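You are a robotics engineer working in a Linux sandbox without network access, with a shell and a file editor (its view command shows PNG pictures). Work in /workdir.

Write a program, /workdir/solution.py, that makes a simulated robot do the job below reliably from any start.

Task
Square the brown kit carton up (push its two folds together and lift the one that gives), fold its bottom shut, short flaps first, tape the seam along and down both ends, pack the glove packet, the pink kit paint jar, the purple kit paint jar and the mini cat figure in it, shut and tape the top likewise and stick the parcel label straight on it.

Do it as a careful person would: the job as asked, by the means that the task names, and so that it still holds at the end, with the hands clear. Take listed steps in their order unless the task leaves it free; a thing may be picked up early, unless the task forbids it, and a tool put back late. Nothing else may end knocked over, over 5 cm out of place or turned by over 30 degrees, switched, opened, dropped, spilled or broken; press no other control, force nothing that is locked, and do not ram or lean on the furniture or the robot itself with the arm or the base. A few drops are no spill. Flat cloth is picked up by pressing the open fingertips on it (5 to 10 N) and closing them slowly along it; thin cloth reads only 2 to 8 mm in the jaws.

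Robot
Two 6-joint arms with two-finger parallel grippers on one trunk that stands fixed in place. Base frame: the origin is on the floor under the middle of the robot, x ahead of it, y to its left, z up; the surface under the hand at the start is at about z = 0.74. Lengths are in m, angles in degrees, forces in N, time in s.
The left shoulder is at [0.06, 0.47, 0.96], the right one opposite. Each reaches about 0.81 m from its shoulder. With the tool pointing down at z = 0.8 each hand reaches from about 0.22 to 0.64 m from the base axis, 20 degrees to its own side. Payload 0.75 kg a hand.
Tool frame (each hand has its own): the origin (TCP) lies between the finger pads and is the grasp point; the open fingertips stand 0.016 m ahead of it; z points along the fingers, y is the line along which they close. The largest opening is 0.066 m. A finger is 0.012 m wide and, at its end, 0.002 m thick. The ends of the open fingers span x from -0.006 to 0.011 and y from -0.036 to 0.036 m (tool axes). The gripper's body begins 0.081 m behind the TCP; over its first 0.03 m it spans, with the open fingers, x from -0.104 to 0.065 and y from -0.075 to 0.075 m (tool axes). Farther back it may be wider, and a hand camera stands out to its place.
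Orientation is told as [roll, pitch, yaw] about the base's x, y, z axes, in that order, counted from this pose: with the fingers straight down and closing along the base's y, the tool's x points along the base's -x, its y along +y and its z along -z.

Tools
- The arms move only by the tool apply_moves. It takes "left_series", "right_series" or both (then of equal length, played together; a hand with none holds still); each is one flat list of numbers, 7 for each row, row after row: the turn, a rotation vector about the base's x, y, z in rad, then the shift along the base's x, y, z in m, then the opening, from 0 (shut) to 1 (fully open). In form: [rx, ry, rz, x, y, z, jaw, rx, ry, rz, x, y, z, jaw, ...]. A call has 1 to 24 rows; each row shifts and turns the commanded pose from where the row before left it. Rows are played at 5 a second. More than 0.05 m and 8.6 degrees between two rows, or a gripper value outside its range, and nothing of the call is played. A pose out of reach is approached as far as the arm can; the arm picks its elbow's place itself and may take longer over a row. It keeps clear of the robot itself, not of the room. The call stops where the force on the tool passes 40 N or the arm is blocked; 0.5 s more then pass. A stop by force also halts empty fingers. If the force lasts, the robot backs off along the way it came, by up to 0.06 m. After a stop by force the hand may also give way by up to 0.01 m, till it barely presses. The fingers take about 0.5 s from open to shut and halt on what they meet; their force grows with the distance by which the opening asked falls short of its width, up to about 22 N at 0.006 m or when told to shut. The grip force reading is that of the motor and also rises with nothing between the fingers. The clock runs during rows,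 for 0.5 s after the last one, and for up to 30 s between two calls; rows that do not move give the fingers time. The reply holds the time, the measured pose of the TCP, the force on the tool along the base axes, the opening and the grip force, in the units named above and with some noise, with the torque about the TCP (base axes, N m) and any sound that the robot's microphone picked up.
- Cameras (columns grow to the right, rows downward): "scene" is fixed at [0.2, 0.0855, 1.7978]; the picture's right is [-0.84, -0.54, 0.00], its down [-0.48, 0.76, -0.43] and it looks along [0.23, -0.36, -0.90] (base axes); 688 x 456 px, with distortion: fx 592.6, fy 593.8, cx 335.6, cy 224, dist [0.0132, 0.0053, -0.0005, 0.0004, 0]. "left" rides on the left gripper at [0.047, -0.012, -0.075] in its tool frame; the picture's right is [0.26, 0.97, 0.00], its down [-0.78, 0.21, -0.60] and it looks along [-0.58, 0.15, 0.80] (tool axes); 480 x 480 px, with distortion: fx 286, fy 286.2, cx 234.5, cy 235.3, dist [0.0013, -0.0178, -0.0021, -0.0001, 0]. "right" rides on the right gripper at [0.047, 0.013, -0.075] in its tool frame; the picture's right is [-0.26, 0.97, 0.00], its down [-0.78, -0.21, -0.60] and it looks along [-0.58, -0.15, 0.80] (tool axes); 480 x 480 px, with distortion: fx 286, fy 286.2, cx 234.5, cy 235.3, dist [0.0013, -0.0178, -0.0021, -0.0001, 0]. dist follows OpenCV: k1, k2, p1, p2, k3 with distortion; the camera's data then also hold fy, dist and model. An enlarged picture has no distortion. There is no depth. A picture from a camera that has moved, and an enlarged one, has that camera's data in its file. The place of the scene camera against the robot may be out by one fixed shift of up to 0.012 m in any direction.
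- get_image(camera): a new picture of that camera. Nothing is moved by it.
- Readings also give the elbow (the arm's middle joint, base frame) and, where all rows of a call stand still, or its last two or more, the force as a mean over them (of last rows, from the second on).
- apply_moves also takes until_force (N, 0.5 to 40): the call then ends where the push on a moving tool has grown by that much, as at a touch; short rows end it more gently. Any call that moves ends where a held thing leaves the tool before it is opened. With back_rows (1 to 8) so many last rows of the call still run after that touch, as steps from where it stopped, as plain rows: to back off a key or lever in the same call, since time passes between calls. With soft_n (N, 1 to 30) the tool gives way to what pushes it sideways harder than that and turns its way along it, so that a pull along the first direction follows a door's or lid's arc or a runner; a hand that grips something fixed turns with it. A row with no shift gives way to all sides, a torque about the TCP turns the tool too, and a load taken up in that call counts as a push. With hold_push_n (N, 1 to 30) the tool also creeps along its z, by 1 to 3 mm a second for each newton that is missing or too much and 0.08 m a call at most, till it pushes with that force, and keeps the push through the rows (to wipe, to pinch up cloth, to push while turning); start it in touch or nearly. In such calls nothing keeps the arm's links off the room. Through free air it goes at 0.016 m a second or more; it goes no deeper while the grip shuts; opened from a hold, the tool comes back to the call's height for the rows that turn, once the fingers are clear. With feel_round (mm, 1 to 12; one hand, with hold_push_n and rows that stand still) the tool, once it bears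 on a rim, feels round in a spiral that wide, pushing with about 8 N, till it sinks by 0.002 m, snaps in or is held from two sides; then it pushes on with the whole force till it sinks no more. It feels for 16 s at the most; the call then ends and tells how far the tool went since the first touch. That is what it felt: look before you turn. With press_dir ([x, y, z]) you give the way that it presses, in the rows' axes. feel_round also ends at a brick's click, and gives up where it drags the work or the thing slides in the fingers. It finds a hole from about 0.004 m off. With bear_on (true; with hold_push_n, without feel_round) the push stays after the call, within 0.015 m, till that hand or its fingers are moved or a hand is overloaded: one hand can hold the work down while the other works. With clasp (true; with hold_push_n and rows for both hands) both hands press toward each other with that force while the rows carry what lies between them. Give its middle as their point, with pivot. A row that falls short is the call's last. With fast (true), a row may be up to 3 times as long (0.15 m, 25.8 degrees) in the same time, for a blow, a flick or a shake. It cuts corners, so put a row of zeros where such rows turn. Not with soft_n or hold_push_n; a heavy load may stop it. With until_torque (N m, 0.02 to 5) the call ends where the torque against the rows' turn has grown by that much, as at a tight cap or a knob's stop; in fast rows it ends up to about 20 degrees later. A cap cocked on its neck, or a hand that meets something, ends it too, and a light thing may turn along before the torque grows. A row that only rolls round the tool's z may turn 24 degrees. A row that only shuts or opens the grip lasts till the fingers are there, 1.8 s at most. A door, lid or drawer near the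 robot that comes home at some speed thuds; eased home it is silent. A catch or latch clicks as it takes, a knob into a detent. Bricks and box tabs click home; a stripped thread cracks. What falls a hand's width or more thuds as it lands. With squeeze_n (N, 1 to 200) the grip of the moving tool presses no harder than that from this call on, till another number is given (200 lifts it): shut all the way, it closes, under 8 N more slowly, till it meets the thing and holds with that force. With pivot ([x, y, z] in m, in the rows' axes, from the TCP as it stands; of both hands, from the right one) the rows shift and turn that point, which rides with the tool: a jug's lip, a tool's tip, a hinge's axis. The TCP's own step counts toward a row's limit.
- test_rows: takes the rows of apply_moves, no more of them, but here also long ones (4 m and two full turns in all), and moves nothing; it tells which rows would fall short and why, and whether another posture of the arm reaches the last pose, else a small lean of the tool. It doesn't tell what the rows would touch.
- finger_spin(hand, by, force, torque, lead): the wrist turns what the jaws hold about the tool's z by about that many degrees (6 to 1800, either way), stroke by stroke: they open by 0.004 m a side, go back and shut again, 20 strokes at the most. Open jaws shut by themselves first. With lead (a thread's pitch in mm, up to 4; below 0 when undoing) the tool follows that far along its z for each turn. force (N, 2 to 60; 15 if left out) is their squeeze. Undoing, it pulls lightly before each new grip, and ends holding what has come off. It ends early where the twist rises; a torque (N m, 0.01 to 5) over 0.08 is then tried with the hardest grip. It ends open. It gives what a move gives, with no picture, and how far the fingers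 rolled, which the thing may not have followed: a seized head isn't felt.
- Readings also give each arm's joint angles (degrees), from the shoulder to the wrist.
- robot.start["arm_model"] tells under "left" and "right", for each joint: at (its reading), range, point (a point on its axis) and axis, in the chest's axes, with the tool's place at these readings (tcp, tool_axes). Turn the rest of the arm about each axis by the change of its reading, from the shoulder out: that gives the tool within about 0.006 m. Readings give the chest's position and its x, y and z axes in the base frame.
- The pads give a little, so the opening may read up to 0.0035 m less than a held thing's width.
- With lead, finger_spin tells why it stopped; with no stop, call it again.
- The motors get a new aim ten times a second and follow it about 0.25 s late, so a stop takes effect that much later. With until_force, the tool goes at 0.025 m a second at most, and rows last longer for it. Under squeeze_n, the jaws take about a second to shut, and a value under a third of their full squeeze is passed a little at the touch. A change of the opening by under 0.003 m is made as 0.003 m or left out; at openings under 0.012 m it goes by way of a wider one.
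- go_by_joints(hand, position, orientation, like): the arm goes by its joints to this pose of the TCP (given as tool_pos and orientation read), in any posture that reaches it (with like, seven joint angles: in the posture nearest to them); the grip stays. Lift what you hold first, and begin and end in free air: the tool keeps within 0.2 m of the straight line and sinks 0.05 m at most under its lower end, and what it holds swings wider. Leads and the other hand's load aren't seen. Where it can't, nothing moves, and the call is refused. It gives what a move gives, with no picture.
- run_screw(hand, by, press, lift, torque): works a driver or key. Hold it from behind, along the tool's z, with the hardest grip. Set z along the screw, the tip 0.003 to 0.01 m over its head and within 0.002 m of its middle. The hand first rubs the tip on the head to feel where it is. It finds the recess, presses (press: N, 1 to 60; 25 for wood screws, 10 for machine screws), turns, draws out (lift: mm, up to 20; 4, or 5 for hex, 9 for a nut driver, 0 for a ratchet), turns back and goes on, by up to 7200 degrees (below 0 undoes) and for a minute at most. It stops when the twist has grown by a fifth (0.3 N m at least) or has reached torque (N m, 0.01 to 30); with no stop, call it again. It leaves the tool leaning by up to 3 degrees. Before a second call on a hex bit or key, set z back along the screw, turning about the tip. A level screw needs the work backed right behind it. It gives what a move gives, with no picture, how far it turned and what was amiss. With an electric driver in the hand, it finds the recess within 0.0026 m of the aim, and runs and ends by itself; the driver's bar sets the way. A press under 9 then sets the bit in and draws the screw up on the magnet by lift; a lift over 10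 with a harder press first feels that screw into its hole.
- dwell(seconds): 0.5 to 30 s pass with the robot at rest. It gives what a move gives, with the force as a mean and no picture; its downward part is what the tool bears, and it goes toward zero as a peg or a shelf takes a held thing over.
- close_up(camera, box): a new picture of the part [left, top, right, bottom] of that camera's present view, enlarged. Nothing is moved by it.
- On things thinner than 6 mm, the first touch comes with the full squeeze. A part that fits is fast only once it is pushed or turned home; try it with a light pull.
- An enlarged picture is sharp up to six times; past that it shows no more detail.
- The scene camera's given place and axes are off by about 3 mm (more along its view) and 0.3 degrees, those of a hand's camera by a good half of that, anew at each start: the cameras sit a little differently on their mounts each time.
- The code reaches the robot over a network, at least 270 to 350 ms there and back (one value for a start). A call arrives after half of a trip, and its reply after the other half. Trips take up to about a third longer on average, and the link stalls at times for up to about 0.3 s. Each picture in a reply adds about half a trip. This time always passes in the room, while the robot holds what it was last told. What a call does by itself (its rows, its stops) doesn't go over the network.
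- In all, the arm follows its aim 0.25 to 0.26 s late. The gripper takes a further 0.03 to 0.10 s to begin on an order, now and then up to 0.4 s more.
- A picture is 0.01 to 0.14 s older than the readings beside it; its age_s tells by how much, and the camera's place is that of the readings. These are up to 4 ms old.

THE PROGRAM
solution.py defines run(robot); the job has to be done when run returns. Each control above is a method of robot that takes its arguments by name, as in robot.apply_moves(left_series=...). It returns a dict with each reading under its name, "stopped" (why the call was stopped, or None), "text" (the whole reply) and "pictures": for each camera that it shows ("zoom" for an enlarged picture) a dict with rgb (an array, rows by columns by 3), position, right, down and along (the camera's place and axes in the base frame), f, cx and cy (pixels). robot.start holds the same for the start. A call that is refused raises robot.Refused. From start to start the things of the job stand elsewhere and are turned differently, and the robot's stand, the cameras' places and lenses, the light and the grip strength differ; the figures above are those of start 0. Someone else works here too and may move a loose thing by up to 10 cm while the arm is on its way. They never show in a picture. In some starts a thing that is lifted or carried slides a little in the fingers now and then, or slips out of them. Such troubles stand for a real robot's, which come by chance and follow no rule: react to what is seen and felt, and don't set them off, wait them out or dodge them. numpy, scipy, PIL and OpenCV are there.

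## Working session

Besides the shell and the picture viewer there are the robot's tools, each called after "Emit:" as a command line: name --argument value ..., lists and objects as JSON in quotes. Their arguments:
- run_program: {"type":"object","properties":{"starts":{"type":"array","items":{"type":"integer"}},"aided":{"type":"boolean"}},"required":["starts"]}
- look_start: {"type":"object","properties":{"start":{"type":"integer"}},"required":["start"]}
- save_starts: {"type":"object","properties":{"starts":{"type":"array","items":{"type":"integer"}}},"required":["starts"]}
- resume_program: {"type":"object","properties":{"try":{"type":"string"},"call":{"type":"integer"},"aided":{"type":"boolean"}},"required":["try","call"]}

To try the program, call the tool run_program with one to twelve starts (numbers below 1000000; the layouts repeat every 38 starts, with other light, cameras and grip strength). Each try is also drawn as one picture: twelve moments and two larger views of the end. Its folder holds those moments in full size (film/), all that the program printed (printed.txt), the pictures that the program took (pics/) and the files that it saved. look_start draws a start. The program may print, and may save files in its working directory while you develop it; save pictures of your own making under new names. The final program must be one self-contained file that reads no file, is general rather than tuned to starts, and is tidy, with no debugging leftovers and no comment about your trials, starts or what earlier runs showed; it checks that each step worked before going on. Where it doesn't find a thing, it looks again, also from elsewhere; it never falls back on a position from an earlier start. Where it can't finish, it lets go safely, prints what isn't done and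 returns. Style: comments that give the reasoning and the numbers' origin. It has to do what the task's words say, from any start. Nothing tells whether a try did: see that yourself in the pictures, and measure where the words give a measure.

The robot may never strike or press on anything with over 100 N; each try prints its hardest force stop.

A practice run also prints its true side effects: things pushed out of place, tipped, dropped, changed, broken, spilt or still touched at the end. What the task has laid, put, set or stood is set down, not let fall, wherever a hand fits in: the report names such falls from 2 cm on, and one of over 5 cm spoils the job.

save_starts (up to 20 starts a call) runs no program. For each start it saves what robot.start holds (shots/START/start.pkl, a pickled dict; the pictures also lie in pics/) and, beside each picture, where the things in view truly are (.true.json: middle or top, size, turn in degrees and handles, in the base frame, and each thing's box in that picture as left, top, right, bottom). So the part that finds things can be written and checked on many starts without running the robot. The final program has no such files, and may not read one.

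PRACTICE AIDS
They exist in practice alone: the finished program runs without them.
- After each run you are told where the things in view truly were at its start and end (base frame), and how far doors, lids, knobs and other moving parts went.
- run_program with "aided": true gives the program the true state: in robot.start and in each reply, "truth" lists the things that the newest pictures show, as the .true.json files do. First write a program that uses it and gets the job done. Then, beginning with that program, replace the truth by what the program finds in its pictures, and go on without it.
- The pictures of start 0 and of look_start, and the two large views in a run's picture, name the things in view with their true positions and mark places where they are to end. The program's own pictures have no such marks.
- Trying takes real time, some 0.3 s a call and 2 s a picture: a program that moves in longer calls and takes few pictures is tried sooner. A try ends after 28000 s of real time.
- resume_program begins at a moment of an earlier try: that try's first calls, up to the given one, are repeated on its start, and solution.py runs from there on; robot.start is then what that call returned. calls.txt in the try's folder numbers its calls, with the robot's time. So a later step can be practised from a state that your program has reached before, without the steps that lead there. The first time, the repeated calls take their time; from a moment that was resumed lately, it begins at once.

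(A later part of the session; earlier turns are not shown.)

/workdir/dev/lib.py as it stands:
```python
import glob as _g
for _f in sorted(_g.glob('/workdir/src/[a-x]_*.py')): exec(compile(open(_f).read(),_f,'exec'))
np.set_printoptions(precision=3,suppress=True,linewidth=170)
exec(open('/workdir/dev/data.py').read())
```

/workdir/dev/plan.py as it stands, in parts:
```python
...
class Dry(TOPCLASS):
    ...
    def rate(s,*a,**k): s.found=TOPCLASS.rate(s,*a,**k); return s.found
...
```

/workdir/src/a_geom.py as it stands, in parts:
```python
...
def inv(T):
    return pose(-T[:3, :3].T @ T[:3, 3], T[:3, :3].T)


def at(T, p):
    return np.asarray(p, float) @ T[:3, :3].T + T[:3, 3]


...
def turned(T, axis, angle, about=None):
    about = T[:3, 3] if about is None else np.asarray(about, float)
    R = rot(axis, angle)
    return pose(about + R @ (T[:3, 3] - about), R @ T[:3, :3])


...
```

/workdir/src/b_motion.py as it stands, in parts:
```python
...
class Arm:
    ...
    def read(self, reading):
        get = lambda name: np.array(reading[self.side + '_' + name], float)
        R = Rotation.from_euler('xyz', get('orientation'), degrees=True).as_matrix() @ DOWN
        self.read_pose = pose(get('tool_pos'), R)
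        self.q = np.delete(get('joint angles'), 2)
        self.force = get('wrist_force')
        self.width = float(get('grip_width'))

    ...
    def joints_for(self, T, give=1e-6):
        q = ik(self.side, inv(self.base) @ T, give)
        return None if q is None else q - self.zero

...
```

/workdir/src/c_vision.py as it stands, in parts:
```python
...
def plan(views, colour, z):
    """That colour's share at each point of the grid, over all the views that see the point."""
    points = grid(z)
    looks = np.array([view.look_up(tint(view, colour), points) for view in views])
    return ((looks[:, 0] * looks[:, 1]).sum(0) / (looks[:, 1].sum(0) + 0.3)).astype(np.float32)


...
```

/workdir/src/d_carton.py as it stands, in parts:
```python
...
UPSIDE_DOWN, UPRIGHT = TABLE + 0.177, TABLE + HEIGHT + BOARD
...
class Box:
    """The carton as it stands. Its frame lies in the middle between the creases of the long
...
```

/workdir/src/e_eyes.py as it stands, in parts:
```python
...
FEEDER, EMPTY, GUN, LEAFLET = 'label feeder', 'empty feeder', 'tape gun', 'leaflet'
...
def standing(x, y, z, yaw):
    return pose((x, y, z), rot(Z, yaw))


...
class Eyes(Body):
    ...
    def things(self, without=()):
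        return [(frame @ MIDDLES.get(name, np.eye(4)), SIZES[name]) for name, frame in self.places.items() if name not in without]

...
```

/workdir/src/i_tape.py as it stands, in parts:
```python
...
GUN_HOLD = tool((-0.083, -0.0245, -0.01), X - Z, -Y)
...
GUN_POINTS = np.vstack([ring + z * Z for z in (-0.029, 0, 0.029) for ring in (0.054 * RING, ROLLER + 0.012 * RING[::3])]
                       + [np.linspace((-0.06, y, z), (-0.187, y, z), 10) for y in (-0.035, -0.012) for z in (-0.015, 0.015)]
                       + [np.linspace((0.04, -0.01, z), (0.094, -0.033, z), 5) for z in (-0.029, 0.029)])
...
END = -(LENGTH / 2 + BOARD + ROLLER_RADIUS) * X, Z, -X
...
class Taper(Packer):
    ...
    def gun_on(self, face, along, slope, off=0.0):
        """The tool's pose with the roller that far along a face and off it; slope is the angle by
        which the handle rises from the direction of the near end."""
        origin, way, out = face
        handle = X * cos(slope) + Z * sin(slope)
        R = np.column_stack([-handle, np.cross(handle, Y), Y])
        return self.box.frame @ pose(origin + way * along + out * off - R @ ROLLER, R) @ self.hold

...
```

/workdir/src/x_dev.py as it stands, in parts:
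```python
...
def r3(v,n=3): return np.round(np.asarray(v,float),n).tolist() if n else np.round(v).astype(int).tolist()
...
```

```bash
cd /workdir && awk '$1>=349 && $1<=376' runs/128_start237/rolls.txt | cut -c1-110 > /tmp/a; awk '$1>=349 && $1<=376 && /roll/' runs/128_start237/moves.txt | sed -E 's/.*(R\[.*\]w[0-9.]+) .*/\1/' > /tmp/b; paste /tmp/a /tmp/b; awk '$1>=465 && $1<=490' runs/128_start237/rolls.txt | cut -c1-110 > /tmp/a; awk '$1>=465 && $1<=490 && /roll/' runs/128_start237/moves.txt | sed -E 's/.*(R\[.*\]w[0-9.]+) .*/\1/' > /tmp/b; paste /tmp/a /tmp/b | awk 'NR<6 || NR%3==0'; grep -E "^(3[2-4][0-9]) " runs/128_start237/log.txt | cut -c1-150;  awk '$1>=530 && $1<=565' runs/128_start237/rolls.txt | cut -c1-110 | awk 'NR<6 || NR%3==0'
```

```text
358 F -52 15  [-53, -5, 15] in hand [-1, 4, 0] [2, 0, -17] box [2, -3, 0]	R[0, 0, -2]w21.9
359 F -52 -12  [-59, -6, 1] in hand [0, 4, 1] [3, 4, -17] box [2, -3, 0]	R[3, -9, 0]w22.1
360 F -52 -15  [-60, -6, 0] in hand [-1, 4, 2] [4, 8, -17] box [2, -3, 0]	R[3, -9, 1]w22.2
361 F -52 -15  [-60, -7, 0] in hand [-1, 4, 2] [3, 7, -17] box [2, -3, 0]	R[4, -9, 0]w22.2
362 F -45 -15  [-58, -6, 0] in hand [1, 5, 3] [5, 12, -20] box [2, -3, 0]	R[2, -7, -1]w22.6
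363 F -38 -15  [-52, -4, 0] in hand [0, 4, 4] [4, 13, -17] box [2, -3, 0]	R[1, -7, -1]w22.7
364 F -31 -15  [-45, -8, 1] in hand [1, 5, 4] [4, 14, -19] box [2, -3, 0]	R[2, -6, -2]w22.7
365 F -24 -15 ['rip'] [-37, -7, -1] in hand [0, 4, 4] [6, 13, -18] box [2, -3, 0]	R[2, -6, -2]w22.7
366 F -17 -15 ['rip'] [-30, -9, -1] in hand [1, 5, 4] [5, 13, -21] box [2, -3, 0]	R[1, -6, -2]w22.7
367 F -10 -15  [-23, -5, -1] in hand [0, 4, 4] [6, 15, -18] box [2, -3, 0]	R[1, -6, -2]w22.7
368 F -3 -15  [-18, -8, 0] in hand [1, 5, 5] [5, 16, -20] box [2, -3, 0]	R[2, -5, -2]w22.7
369 F 4 -15  [-13, -8, 1] in hand [0, 5, 5] [6, 17, -20] box [2, -3, 0]	R[2, -6, -3]w22.7
370 F 11 -15  [-2, -5, -1] in hand [0, 4, 4] [5, 13, -17] box [2, -3, 0]	R[2, -6, -3]w22.7
371 F 18 -15  [8, -3, -5] in hand [-1, 4, 5] [5, 15, -16] box [2, -3, 0]	R[0, -3, -1]w22.7
372 F 25 -15  [13, -7, -8] in hand [0, 5, 4] [5, 15, -19] box [2, -3, 0]	R[0, 0, -2]w22.7
373 F 32 -15  [18, -2, -8] in hand [-1, 4, 5] [6, 16, -15] box [2, -3, 0]	R[-1, 0, -2]w22.7
374 F 45 20  [34, -6, 27] in hand [0, 4, 5] [5, 15, -19] box [2, -3, 0]	R[-2, 0, 1]w22.7
375 F -52 15  [-64, -16, 22] in hand [0, 4, 5] [5, 14, -18] box [2, -3, 0]	R[0, 0, 1]w22.7
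472 F -52 15  [-54, 1, 15] in hand [0, 3, 0] [4, 2, -11] box [0, -2, 0]	R[1, -1, 1]w21.9
473 F -52 -12  [-63, -2, 0] in hand [0, 3, 2] [5, 7, -11] box [0, -2, 0]	R[4, -9, 2]w22.2
474 F -52 -12  [-64, -2, 0] in hand [0, 3, 3] [6, 10, -12] box [0, -2, 0]	R[4, -7, 2]w22.2
475 F -52 -12  [-65, 0, 1] in hand [0, 3, 4] [6, 13, -10] box [0, -2, 0]	R[4, -6, 3]w22.4
476 F -45 -12  [-63, 1, 0] in hand [0, 3, 4] [7, 15, -12] box [0, -2, 0]	R[3, -6, 0]w22.7
477 F -38 -12  [-52, 6, 0] in hand [-2, 2, 4] [7, 14, -7] box [0, -2, 0]	R[2, -6, 0]w22.7
480 F -17 -12  [-34, -1, 0] in hand [0, 3, 5] [7, 15, -12] box [0, -2, 0]	R[3, -6, -1]w22.7
483 F 4 -12  [-12, 4, 0] in hand [-1, 2, 5] [7, 15, -8] box [0, -2, 0]	R[2, -5, 0]w22.7
486 F 25 -12  [11, 1, -6] in hand [0, 3, 5] [7, 16, -11] box [0, -2, 0]	R[0, -1, 1]w22.7
489 F -52 15  [-65, -9, 18] in hand [-1, 3, 4] [8, 15, -11] box [0, -1, 0]	R[0, 0, 3]w22.7
335 seal [358,-113] h126.0 sk2.4 n90 f97? l53 r53 ERR[-1,-3],-1.0 n~101 r~60
337 check tape ok [-1, -5, 0]
348 sight droop 3.0 true 4.0
547 F -52 15  [-56, 1, 13] in hand [0, 3, 0] [4, 1, -11] box [1, -1, 0]
548 F -52 -12  [-63, -2, 0] in hand [0, 3, 2] [6, 7, -11] box [1, -1, 0]
549 F -52 -12  [-64, 1, 0] in hand [-1, 3, 3] [6, 8, -10] box [1, -1, 0]
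550 F -52 -12  [-64, 1, 0] in hand [-1, 3, 3] [7, 9, -10] box [1, -1, 0]
551 F -45 -12  [-58, 1, 0] in hand [0, 3, 3] [7, 12, -13] box [1, -1, 0]
552 F -38 -12  [-51, 1, 0] in hand [-1, 3, 3] [7, 11, -10] box [1, -1, 0]
555 F -17 -12  [-30, 2, -1] in hand [-1, 2, 4] [7, 12, -9] box [1, -1, 0]
558 F 4 -12  [-11, 2, 0] in hand [-1, 3, 4] [7, 15, -10] box [1, -1, 0]
561 F 25 -12 ['rip'] [14, 4, -9] in hand [-1, 2, 4] [7, 12, -7] box [1, -1, 0]
564 F -52 15 ['snap'] [-64, -8, 20] in hand [0, 2, 4] [7, 14, -9] box [1, -1, 0]
```

```bash
cd /workdir && sed -n '/def push_feeder/,/def park_gun/p' src/j_open.py; tail -22 runs/128_start246/log.txt | cut -c1-200; awk '$1>=708' runs/128_start246/moves.txt | cut -c1-200
```

```text
    def push_feeder(self, goal, within):
        """Pushes the feeder along its x till it is level with the goal. The open fingers meet it
        at two points, 4 cm over the table, so that it neither turns nor tips."""
        name = FEEDER if FEEDER in self.places else EMPTY
        for _ in range(4):
            frame = self.places[name]
            far = at(inv(frame), goal[:3, 3])[0]
            if abs(far) < within:
                return
            side, way = 'right' if far < 0 else 'left', np.sign(far) * X

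            def path(lean, aside, sign):
                z = rot(Z, aside) @ way * sin(lean) - Z * cos(lean)
                T = fingers(vec(0, 0.0265, -0.035) - way * (SIZES[name][0] / 2 + 0.004), z, sign * np.cross(z, way))
                return [frame @ shifted(T, along * way + rise * Z) for along, rise in ((-0.025, 0.06), (-0.025, 0), (abs(far), 0))]

            options = product((25, 35, 45), (0, 25, -25, 50, -50), (1, -1))
            above, first, last = path(*self.best(side, path, options, self.around([name]), OPENING))
            self.travel(side, above, self.around(), OPENING)
            if self.check_place(None, name) is not None:
                self.settle(side)
                self.move({side: first}, speed=0.08)
                # The stretched arm yields by 35 mm under the 5 N that it takes.
                self.trace({side: [between(first, last, min(k / 8, 1)) for k in range(1, 12)]}, 0.045, 0.03)
                self.places[name] = frame @ pose(way * ((self.arms[side].tcp - first)[:3, 3] @ frame[:3, :3] @ way - 0.025))
                self.move({side: [between(first, last, 0.2), between(above, last, 0.2)]}, speed=0.06)
            self.go_home(side)
            self.check_place(None, name)
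        raise Trouble('the label feeder cannot be pushed aside')

    def make_room(self):
        feeder, gun = self.plan_room()
        start = self.places[FEEDER]
        swept = start @ pose(-feeder / 2 * X) @ MIDDLES[FEEDER], np.add(SIZES[FEEDER], feeder * X)
        self.clear_table([swept] if feeder else [])
        if feeder:
            self.feeder_was = start
            self.push_feeder(start @ pose(-feeder * X), 0.01)
        if gun:
            self.park_gun()

    def park_gun(self):
457 sight droop 5.5 true 4.3
508 tape  F -38,-24,-3 S -99,-90,-72,-54,-37,-19,7,24,41,58,75,92 | lat,rot [-1, -1] [7, 3]
523 tape_end [356,-114] h123.3 sk2.6 n94 f91 l90 r90 n~101 f~97
540 swivel [361,-145] h162.3 sk2.6 n93 f91 l90 r90 n~101 f~97 moved[-19,-25],-16
555 swivel [381,-122] h177.2 sk2.6 n93 f91 l90 r90 n~101 f~97
573 flip [404,-122] h176.1 sk-2.6 n0 f-0 l0 r-1 moved[12,0],-1
592 fill [399,-122] h177.6 sk-2.5 n0 f-0 l-60 r-59
607 place_box [317,-36] h90.7 sk-2.5 n-1 f1 l-60 r-59
630 check pink None [1, -1]
630 carry left pink False [365, -27, 768] lean 8
677 AGAIN cat figure [451, 389, 778] [0, -4, -6]
677 check cat  None [0, -4, -6]
677 carry left cat  False [318, -33, 781] lean 8
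695 in box [('glove', [-44, -15, -85], -90, 0), ('kit p', [10, -48, -76], 25, 0), ('kit p', [10, 51, -76], 84, 0), ('mini ', [8, 3, -63], 5, 0)]
711 place_box [359,-115] h125.4 sk-2.5 n0 f1 l-60 r-59 l~-71
715 RETRY Trying again, as the left hand does not hold the flap. step>pinch>check_pinch
719 shut_top [342,-128] h126.1 sk-2.5 n0 f1 l-74? r-59 moved[-18,-13],1
724 RETRY Trying again, as the left hand does not hold the flap. step>pinch>check_pinch
729 shut_top [341,-128] h126.2 sk-2.5 n0 f1 l-87? r-59
729 RETRY Trying again, as the left hand has no room. step>pinch>prefer>best>best
730 shut_top [341,-128] h126.2 sk-2.5 n0 f1 l-87? r-59
TROUBLE shut_top Trouble('a short top flap does not stay shut') shut_top>insist 
708 fill>place_box>insist>let_go>back_off L[-1, -2, 3]w40.3 R[-1, 0, -2]w40.3 [359, -115, 844] h125.4 sk-2.5 n0 f1 l-60 r-59
714 shut_top>insist>pinch L[1, 1, -5]w40.3 R[-2, 3, 0]w40.3 [343, -128, 844] h126.1 sk-2.5 n0 f1 l-56 r-60?
717 shut_top>insist>withdraw>let_go>back_off L[0, 0, -6]w39.9 R[-2, 3, 0]w40.3 [343, -128, 844] h126.1 sk-2.5 n0 f1 l-54 r-60?
723 shut_top>insist>pinch L[1, 1, -5]w39.9 R[-2, 3, 1]w40.3 [342, -128, 844] h126.1 sk-2.5 n0 f1 l-48 r-59?
726 shut_top>insist>withdraw>let_go>back_off L[1, 0, -7]w39.9 R[-2, 3, 1]w40.3 [342, -128, 844] h126.2 sk-2.5 n0 f1 l-48 r-59?
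```

```bash
cd /workdir && cat > /tmp/s1.py <<'E'
import sys; sys.argv=['x']; exec(open('dev/plan.py').read())
b=Dry(4); b.places={k:v for k,v in b.places.items() if k in (LEAFLET,)}
b.hold=turned(GUN_HOLD,Y,-3); b.right.load=at(inv(b.hold),GUN_POINTS)
for z in (UPSIDE_DOWN,UPRIGHT):
  for (x,y,h) in ((0.36,-0.115,125),(0.36,-0.115,117),(0.36,-0.115,133),(0.345,-0.165,125),(0.375,-0.115,125),(0.36,-0.145,125)):
    b.box=Box(standing(x,y,z,h)); out=[]
    for slope in (135,142,146,150,155,160,165):
        path=[b.gun_on(END,a,slope) for a in (0.02,-0.055)]
        r=b.rate('right',[path],b.things(),0.022,[b.homes['left']],0.03)[0]; q=b.right.joints_for(path[1]); q0=b.right.joints_for(path[0])
        out.append(f"{slope}:{r*1e3:.0f}")
    print(round(z,2),x,y,h,*out,r3(b.right.joints_for(b.gun_on(END,-0.05,142)),0), r3(b.right.joints_for(b.gun_on(END,-0.05,152)),0) if b.right.joints_for(b.gun_on(END,-0.05,152)) is not None else None)
E
python3 /tmp/s1.py
```

```text
0.92 0.36 -0.115 125 135:30 142:30 146:30 150:30 155:30 160:30 165:30 [-7, 26, 96, 69, 71, -54] [-10, 34, 93, 74, 77, -55]
0.92 0.36 -0.115 117 135:30 142:30 146:30 150:30 155:30 160:30 165:30 [-10, 17, 110, 74, 65, -59] [-13, 26, 108, 78, 72, -61]
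0.92 0.36 -0.115 133 135:30 142:30 146:30 150:30 155:30 160:30 165:30 [-4, 35, 80, 66, 77, -49] [-6, 43, 76, 71, 83, -48]
0.92 0.345 -0.165 125 135:30 142:30 146:30 150:30 155:30 160:30 165:30 [-14, 25, 98, 66, 76, -57] [-16, 34, 94, 70, 82, -57]
0.92 0.375 -0.115 125 135:30 142:30 146:30 150:30 155:30 160:30 165:30 [-7, 28, 92, 69, 71, -52] [-9, 36, 89, 74, 77, -53]
0.92 0.36 -0.145 125 135:30 142:30 146:30 150:30 155:30 160:30 165:30 [-11, 26, 95, 68, 74, -55] [-13, 35, 91, 72, 80, -55]
0.85 0.36 -0.115 125 135:28 142:14 146:6 150:-3 155:-13 160:-24 165:-34 [-7, 34, 99, 73, 67, -65] [-10, 43, 93, 76, 75, -64]
0.85 0.36 -0.115 117 135:28 142:14 146:6 150:-3 155:-13 160:-24 165:-34 [-10, 26, 113, 79, 62, -71] [-13, 36, 108, 82, 71, -72]
0.85 0.36 -0.115 133 135:28 142:14 146:6 150:-3 155:-13 160:-24 165:-34 [-4, 42, 83, 68, 73, -58] [-6, 51, 76, 72, 80, -55]
0.85 0.345 -0.165 125 135:28 142:14 146:6 150:-3 155:-13 160:-24 165:-34 [-14, 33, 100, 69, 72, -67] [-16, 43, 94, 72, 79, -65]
0.85 0.375 -0.115 125 135:28 142:14 146:6 150:-3 155:-13 160:-24 165:-34 [-7, 36, 94, 72, 68, -63] [-9, 45, 89, 76, 75, -61]
0.85 0.36 -0.145 125 135:28 142:14 146:6 150:-3 155:-13 160:-24 165:-34 [-11, 34, 97, 71, 70, -65] [-13, 44, 91, 74, 78, -63]
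```

```bash
cd /workdir && sed -n 1,150p src/c_vision.py
```

```text
# ---------------------------------------------------------------- cameras


def nudge(p, about=np.zeros(3)):
    """A small correction: a shift p[:3] in mm and a turn p[3:] in degrees about a point."""
    R = spin(p[3:])
    return pose(p[:3] / 1000 + about - R @ about, R)


def camera_pose(picture):
    axes = np.column_stack([picture[name] for name in ('right', 'down', 'along')])
    return pose(picture['position'], Rotation.from_matrix(axes).as_matrix())


class View:
    """A picture freed of distortion, with the camera's pose as the robot gave it."""

    def __init__(self, picture):
        f = picture['f']
        self.K = np.array([[f, 0, picture['cx']], [0, picture.get('fy', f), picture['cy']], [0, 0, 1]])
        rgb = np.asarray(picture['rgb'], np.float32)
        if picture.get('dist') is not None:
            rgb = cv2.undistort(rgb, self.K, np.array(picture['dist'], float))
        self.rgb = rgb
        self.given = self.T = camera_pose(picture)
        self.side = self.q = None  # the hand that carries the camera, and its arm's joint angles
        self.free = np.ones(rgb.shape[:2], np.float32)  # 0 where the robot hides the room
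        self.colours = self.light = self.scale = None
        self.tints = {}

    def pixels(self, points, T=None):
        local = at(inv(self.T if T is None else T), points)
        return (local[..., :2] / np.maximum(local[..., 2:], 0.005)) * np.diag(self.K)[:2] + self.K[:2, 2]

    def rays(self, pixels):
        xy = (np.asarray(pixels, float) - self.K[:2, 2]) / np.diag(self.K)[:2]
        return np.concatenate([xy, np.ones(xy.shape[:-1] + (1,))], -1) @ self.T[:3, :3].T

    def on_level(self, pixels, z):
        rays = self.rays(pixels)
        return self.T[:3, 3] + rays * ((z - self.T[2, 3]) / rays[..., 2:])

    def hide(self, points, margin=6):
        """Marks the convex hull of these points as hidden."""
        hull = cv2.convexHull(np.clip(self.pixels(points), -3000, 3000).astype(np.int32))
        cv2.fillConvexPoly(self.free, hull, 0)
        cv2.polylines(self.free, [hull], True, 0, 2 * margin)

    def hide_balls(self, points, radius):
        depths = at(inv(self.T), points)[:, 2]
        for pixel, depth in zip(np.clip(self.pixels(points), -3000, 3000).astype(int).tolist(), depths):
            if depth > radius + 0.01:
                cv2.circle(self.free, pixel, int(self.K[0, 0] * radius / depth) + 1, 0, -1)

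    def look_up(self, image, points):
        """The image's values at these points, and how well each is seen, from 0 to 1."""
        pixels = self.pixels(points)
        return sample(image, pixels), sample(self.free, pixels)

    def balance(self):
        """Gives the colours as logarithms, relative to the grey table: brightness, red against
        green and blue against green. That takes out each camera's exposure and colour cast."""
        logs = np.log(cv2.GaussianBlur(self.rgb, (0, 0), 0.7) + 6) @ np.float32([[1 / 3, 1, 0], [1 / 3, -1, -1], [1 / 3, 0, 1]])
        values, seen = self.look_up(logs, grid(TABLE)[24:-24:2, :-48:2])
        values = values[seen > 0.99] if (seen > 0.99).sum() > 50 else logs.reshape(-1, 3)
        grey = values[(np.abs(values[:, 1] - 0.02) < 0.16) & (np.abs(values[:, 2] + 0.06) < 0.16) & (values[:, 0] > 3.9)]
        self.colours = logs - np.median(grey if len(grey) > 20 else values, 0)
        self.light = self.colours[..., 0].copy()
        self.scale = self.K[0, 0] / max(self.T[2, 3] - TABLE, 0.15) / 1.2  # pixels to a metre, roughly


def grid(z):
    """Points 4 mm apart on a level over the table, as far as the hands reach."""
    x, y = np.meshgrid(np.arange(0.152, 0.82, 0.004), np.arange(-0.84, 0.58, 0.004), indexing='ij')
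    return np.stack([x, y, np.full_like(x, z)], -1)


def sample(image, pixels):
    """The image's values at pixels given as a table; 0 beyond its border."""
    pixels = np.asarray(pixels, np.float32)
    return cv2.remap(image, pixels[..., 0], pixels[..., 1], cv2.INTER_LINEAR)


def finger_points(width):
    """The corners of each finger in the tool's frame: a thin triangle, 12 mm wide at its end."""
    return [np.array([[x, sign * (width / 2 + y), z] for z, xs, ys in ((0.016, (-0.006, 0.008), (0, 0.003)),
                                                                       (-0.06, (-0.024, 0.024), (0, 0.022)))
                      for x in xs for y in ys]) for sign in (-1, 1)]


def edge_points(edges, step=0.008):
    """Points along edges (from, to), each with a second point that gives the edge's direction."""
    rows = []
    for a, b in edges:
        a, b = np.asarray(a, float), np.asarray(b, float)
        count = max(2, int(norm(b - a) / step))
        rows += [(p, p + 0.002 * unit(b - a)) for p in a + np.outer((np.arange(count) + 0.5) / count, b - a)]
    return np.array(rows)


def find_steps(view, image, points, reach, least):
    """Looks across each edge, within reach pixels, for where the image falls most steeply.

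    Seen from the camera, an edge runs with its bright side on the left. Gives which points had
    such a step, the pixels where it lies and the edges' normals in the picture."""
    here, ahead = view.pixels(points[:, 0]), view.pixels(points[:, 1])
    along = (ahead - here) / np.maximum(np.linalg.norm(ahead - here, axis=1, keepdims=True), 1e-9)
    normal = np.column_stack([-along[:, 1], along[:, 0]])
    offsets = np.arange(-reach - 2, reach + 2.1, 0.5)
    line = here[:, None] + offsets[None, :, None] * normal[:, None]
    profile = np.mean([sample(image, line + k * along[:, None]) for k in (-1.5, 0, 1.5)], 0)
    profile = ndimage.gaussian_filter1d(profile, 1.5, axis=1)
    free = ndimage.minimum_filter1d(sample(view.free, line), 9, axis=1)[:, 3:-3] > 0.99
    fall = np.where(free, profile[:, :-6] - profile[:, 6:], 0)
    best = np.argmax(fall[:, 1:-1] * (1 - 0.3 * (offsets[4:-4] / reach) ** 2), axis=1) + 1
    a, b, c = (fall[np.arange(len(best)), best + k] for k in (-1, 0, 1))
    found = (b > least) & (b >= a) & (b >= c) & (a > 0) & (c > 0) & free[:, free.shape[1] // 2]
    offset = offsets[3:-3][best] + 0.25 * (a - c) / np.minimum(a - 2 * b + c, -1e-9)
    return found, here + offset[:, None] * normal, normal


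# Hue (the angle of blue against red, both taken against green), its tolerance, and the
# strength from which it counts in full; measured on the things themselves.
HUES = {'brown': (-55, 22, 0.27), 'pink': (28, 14, 0.35), 'purple': (61, 14, 0.35), 'blue': (145, 22, 0.45),
        'red': (-3, 12, 0.6), 'orange': (-56, 18, 0.75)}


def tint(view, name):
    """How much each pixel is of that colour, from 0 to 1."""
    if name not in view.tints:
        light, red, blue = np.moveaxis(view.colours, -1, 0)
        strength = np.hypot(red, blue)
        if name in ('light', 'white'):
            image = np.clip(0.6 + light if name == 'light' else light / 0.25, 0, 1) * np.clip(2 - strength / 0.2, 0, 1)
        elif name == 'dark':
            image = np.clip((-0.2 - light) / 0.5, 0, 1)
        elif name == 'relief':  # grey with shading, as opposed to the even table
            slope = np.hypot(*np.gradient(cv2.GaussianBlur(light, (0, 0), view.scale / 2000))) * view.scale / 1000
            image = cv2.GaussianBlur(np.clip(slope / 0.03 - 0.3, 0, 1) * (strength < 0.16) * view.free, (0, 0), view.scale / 200)
        else:
            hue, tolerance, full = HUES[name]
            off = wrap(np.degrees(np.arctan2(blue, red)) - hue) / tolerance
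            image = np.clip((strength / full - 0.2) / 0.8, 0, 1) * np.exp(-off ** 4) * np.clip((light + 1.6) / 0.5, 0, 1)
        view.tints[name] = image.astype(np.float32)
    return view.tints[name]


# A pattern is a list of level patches: (colour, weight, points in the thing's frame).
```

```bash
cd /workdir && cat src/f_sight.py; cat dev/lib.py | head -60
```

```text
# ---------------------------------------------------------------- seeing the carton
# The carton's model is fitted to the scene camera's picture: coarsely by the brown area that
# it covers, and finely by the steps in colour along those of its edges that are in sight.

CORNERS = np.array(list(product((-0.5, 0.5), repeat=3)))
# Points along the twelve edges of a box, in shares of its size.
RIMS = np.array([[np.roll((share, *ends), axis) for share in np.linspace(-0.5, 0.5, 13)]
                 for axis in range(3) for ends in product((-0.5, 0.5), repeat=2)])


def varied(box, p):
    """The carton slid by p[:3], and with p[3:] added to its angles."""
    if isinstance(box, Tube):  # the upper wall, which shows best, stays where it is
        angle = float(np.clip(box.angle + p[3], 2, 135))
        return Tube(slid(box.frame, p) @ pose(X * WIDTH * (cos(box.angle) - cos(angle))), angle)
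    other = Box(slid(box.frame, p), box.skew + p[3])
    for name, more in zip(SIDES, p[4:]):
        # An upright short flap may be seen edge on, and must not be fitted to other edges.
        limits = (-90, 90) if name in LONG else (-12, 12) if abs(box.flaps[name]) < 15 else (-90, 110)
        other.flaps[name] = float(np.clip(box.flaps[name] + more, *limits))
    return other


class Sight:
    """A picture made ready for that. plain marks where nothing but the carton can be brown."""

    def __init__(self, view, plain):
        self.view = view
        brown = tint(view, 'brown')
        # Glare on the tape, the print and what is packed leave holes in the brown; deep shade tells nothing.
        whole = ndimage.binary_fill_holes(ndimage.binary_closing(brown * plain > 0.4, iterations=4))
        cover = (brown - 0.5) * view.free
        cover *= np.where(cover > 0, 0.25 + 0.75 * plain, (1 - 0.8 * whole) * np.clip((view.light + 1.4) / 0.7, 0, 1))
        self.cover = cv2.resize(cover, None, fx=0.25, fy=0.25, interpolation=cv2.INTER_AREA)
        self.whole = self.cover[self.cover > 0.2].sum() + 100
        slopes = np.gradient(cv2.GaussianBlur(view.colours * vec(1, 1.5, 1.5), (0, 0), 0.7), axis=(0, 1))
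        step = np.square(slopes).sum((0, -1)) * np.exp(np.minimum(view.light, 0))  # the dark is grainier
        self.steps = np.float32((step / (step + 0.04 ** 2) - 0.25) * cv2.erode(view.free, np.ones((7, 7))))

    def area(self, box):
        mask = np.zeros(self.cover.shape, np.uint8)
        floor = [(box.frame @ pose(-HEIGHT * Z), (LENGTH, WIDTH, 0))] if abs(box.frame[2, 3] - UPRIGHT) < 0.02 else []
        for T, size in box.parts() + floor:
            hull = cv2.convexHull(np.round(4 * self.view.pixels(at(T, CORNERS * size)) - 6).astype(np.int32))
            cv2.fillConvexPoly(mask, hull, 1, shift=4)
        return (self.cover * mask).sum() / self.whole

    def lines(self, parts):
        """The pieces of the boards' edges that no board hides, as pairs of pixels."""
        points = np.vstack([at(T, RIMS[np.repeat(size, 4) > 0.01] * size) for T, size in parts])
        seen = np.ones(points.shape[:2], bool)
        for T, size in parts:
            start, way = (points - T[:3, 3]) @ T[:3, :3], (self.view.T[:3, 3] - points) @ T[:3, :3] + 1e-9
            half = (np.asarray(size) / 2 - 0.0003) * np.sign(way)
            seen &= np.maximum(((-half - start) / way).max(-1), 0) > ((half - start) / way).min(-1)
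        change = np.diff(np.pad(seen, ((0, 0), (1, 1))).astype(int))
        pixels = self.view.pixels(points)
        return np.stack([pixels[change[:, :-1] > 0], pixels[change[:, 1:] < 0]], 1)

    def edges(self, parts):
        # The lines are drawn, so that edges that fall together count only once.
        mask = cv2.polylines(np.zeros(self.steps.shape, np.uint8), list(np.round(16 * self.lines(parts)).astype(np.int32)), False, 255, 2, cv2.LINE_AA, 4)
        return cv2.multiply(self.steps, mask, dtype=cv2.CV_32F).sum() / 255 / self.view.scale / 3

    def score(self, box):
        return 2 * self.area(box) + self.edges(box.parts())

    def believes(self, box):
        """On a pale table true fits show 0.6 for the edges, or 0.9 with open flaps; false ones 0.3 less.
        The label and glare may leave little that is brown, which clear edges make up for."""
        plain = isinstance(box, Tube) or min(box.flaps[name] for name in LONG) > 75
        area, edges = self.area(box), self.edges(box.parts()) - (0.38 if plain else 0.62)
        return area > 0.2 and edges > 0 or area > 0 and edges > 0.35

    def fit(self, guesses, swings):
        """The best carton near any of these guesses; swings gives the angles to try for some flaps.
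        A short flap that is folded hardly shows against the inside, and is left as it is."""
        free = [1] * 4 + [name in swings or abs(angle) < 15 or name in LONG and angle < 85 for name, angle in getattr(guesses[0], 'flaps', {}).items()]
        steps, spread = vec(0.003, 0.003, 1.5, 2, 4, 4, 4, 4)[:len(free)][np.flatnonzero(free)], np.eye(len(free))[np.flatnonzero(free)]
        best = lambda boxes: max(boxes, key=self.score)
        slide = lambda box, p: varied(box, np.r_[p, np.zeros(len(free) - 3)])
        guesses = guesses + [slide(box, climb(lambda p: self.area(slide(box, p)), (0.024, 0.024, 8), 4)) for box in guesses]
        guesses = [best(slide(box, (x, y, 0)) for x, y in product(np.arange(-0.018, 0.019, 0.006), repeat=2)) for box in guesses]
        box = best([slide(box, climb(lambda p: self.score(slide(box, p)), (0.004, 0.004, 3), 2)) for box in guesses])
        for scale in (1, 0.4):
            if isinstance(box, Tube):
                box = best(varied(box, (0, 0, 0, more)) for more in range(-30, 31, 2))
            elif max(box.flaps[name] for name in LONG) < 30:  # a short flap that was missed still stands
                for name in SHORT.values():
                    missed = varied(box, [0] * 4 + [(other == name) * -box.flaps[name] for other in SIDES])
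                    box = missed if self.score(missed) > self.score(box) + 0.15 else box
            for name, angles in swings.items():
                box = best(varied(box, [0] * 4 + [(other == name) * (angle - box.flaps[name]) for other in SIDES]) for angle in angles)
            box = varied(box, climb(lambda p: self.score(varied(box, p @ spread)), steps * scale, 3) @ spread)
        return box


class Watcher(Eyes):
    def sight(self, view):
        plain = copy(view)
        x, y, _ = view.on_level(np.dstack(np.meshgrid(*map(np.arange, view.free.shape[::-1]))), TABLE).transpose(2, 0, 1)
        plain.free = np.float32((x > self.front + 0.008) & (y < self.left_edge))
        for T, size in self.things():
            plain.hide(at(T, CORNERS * size), 3)
        return Sight(view, plain.free)

    def find_box(self, **swings):
        """Finds the carton near its supposed place; it looks wider if that fails, and again if it
        has moved far. swings gives the angles at which the flaps that were just folded may stand."""
        self.go_home(*HANDS)
        wider, tube = 0, isinstance(self.box, Tube)
        for _ in range(5):
            middle = at(self.box.frame, (0.15, 0, 0.03) if tube else 0 * X)
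            view = self.look_down(middle, (0.27 if tube else 0.22) + 0.1 * wider)
            sight, guesses = self.sight(view), [self.box]
            if tube:
                yaws = heading(self.box.frame[:3, 0]) + np.arange(-75, 76, 5)
                flat = search([view], FLAT, TABLE, yaws, np.linalg.norm(grid(TABLE) - self.box.frame[:3, 3], axis=-1) < 0.35)
                guesses = [Tube(self.box.frame, angle) for angle in (88, 45, 2)] + [Tube(flat)]
            if wider:
                guesses += [varied(guesses[0], (0, 0, turn, 0, 0, 0, 0, 0)) for turn in (-50, -25, 25, 50)]
            box = sight.fit(guesses, swings)
            if not sight.believes(box):
                wider += 1
                continue
            old, self.box, self.overview = self.box, box, view
            if not wider and norm((box.frame - old.frame)[:3, 3]) < 0.06:
                return
            wider = 0
        raise Trouble('the carton is not to be seen as it should stand')
import glob as _g
for _f in sorted(_g.glob('/workdir/src/[a-x]_*.py')): exec(compile(open(_f).read(),_f,'exec'))
np.set_printoptions(precision=3,suppress=True,linewidth=170)
exec(open('/workdir/dev/data.py').read())
```

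```bash
cd /workdir; ls; wc -l src/*.py; cat dev/final.py; cat exp/f3.py
```

```text
dev
exp
old
pics
runs
shots
solution.py
src
src_old
start0
v
   279 src/a_geom.py
   298 src/b_motion.py
   285 src/c_vision.py
    88 src/d_carton.py
   322 src/e_eyes.py
   130 src/f_sight.py
   239 src/g_fold.py
   186 src/h_pack.py
   292 src/i_tape.py
   251 src/j_open.py
   286 src/k_job.py
   180 src/x_dev.py
  2836 total
import glob
head='''"""Makes up a flat carton, packs four things in it, tapes it and labels it.

The hands first survey the table, and the errors of the arms and cameras are fitted to the flat
carton's outline. The carton is squared up and stood on its top flaps. Its bottom is folded shut
and taped, both hands turn it over, and it is packed, shut, taped and labelled. Each step is
checked by a picture, the jaws' opening or the tape's sound, and is repeated if it has failed.

The classes build on one another: Body moves the arms, Eyes and Watcher find the things and the
carton, Folder, Packer, Taper and Opener hold the skills, and Job puts them in order.
"""
'''
open('/workdir/solution.py','w').write(head+'\n\n\n'.join(open(f).read().strip('\n') for f in sorted(glob.glob('/workdir/src/[a-k]_*.py')))+'\n')
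def run(robot):
    b=Bot(robot,STATES); b.steps(*ALL)
```

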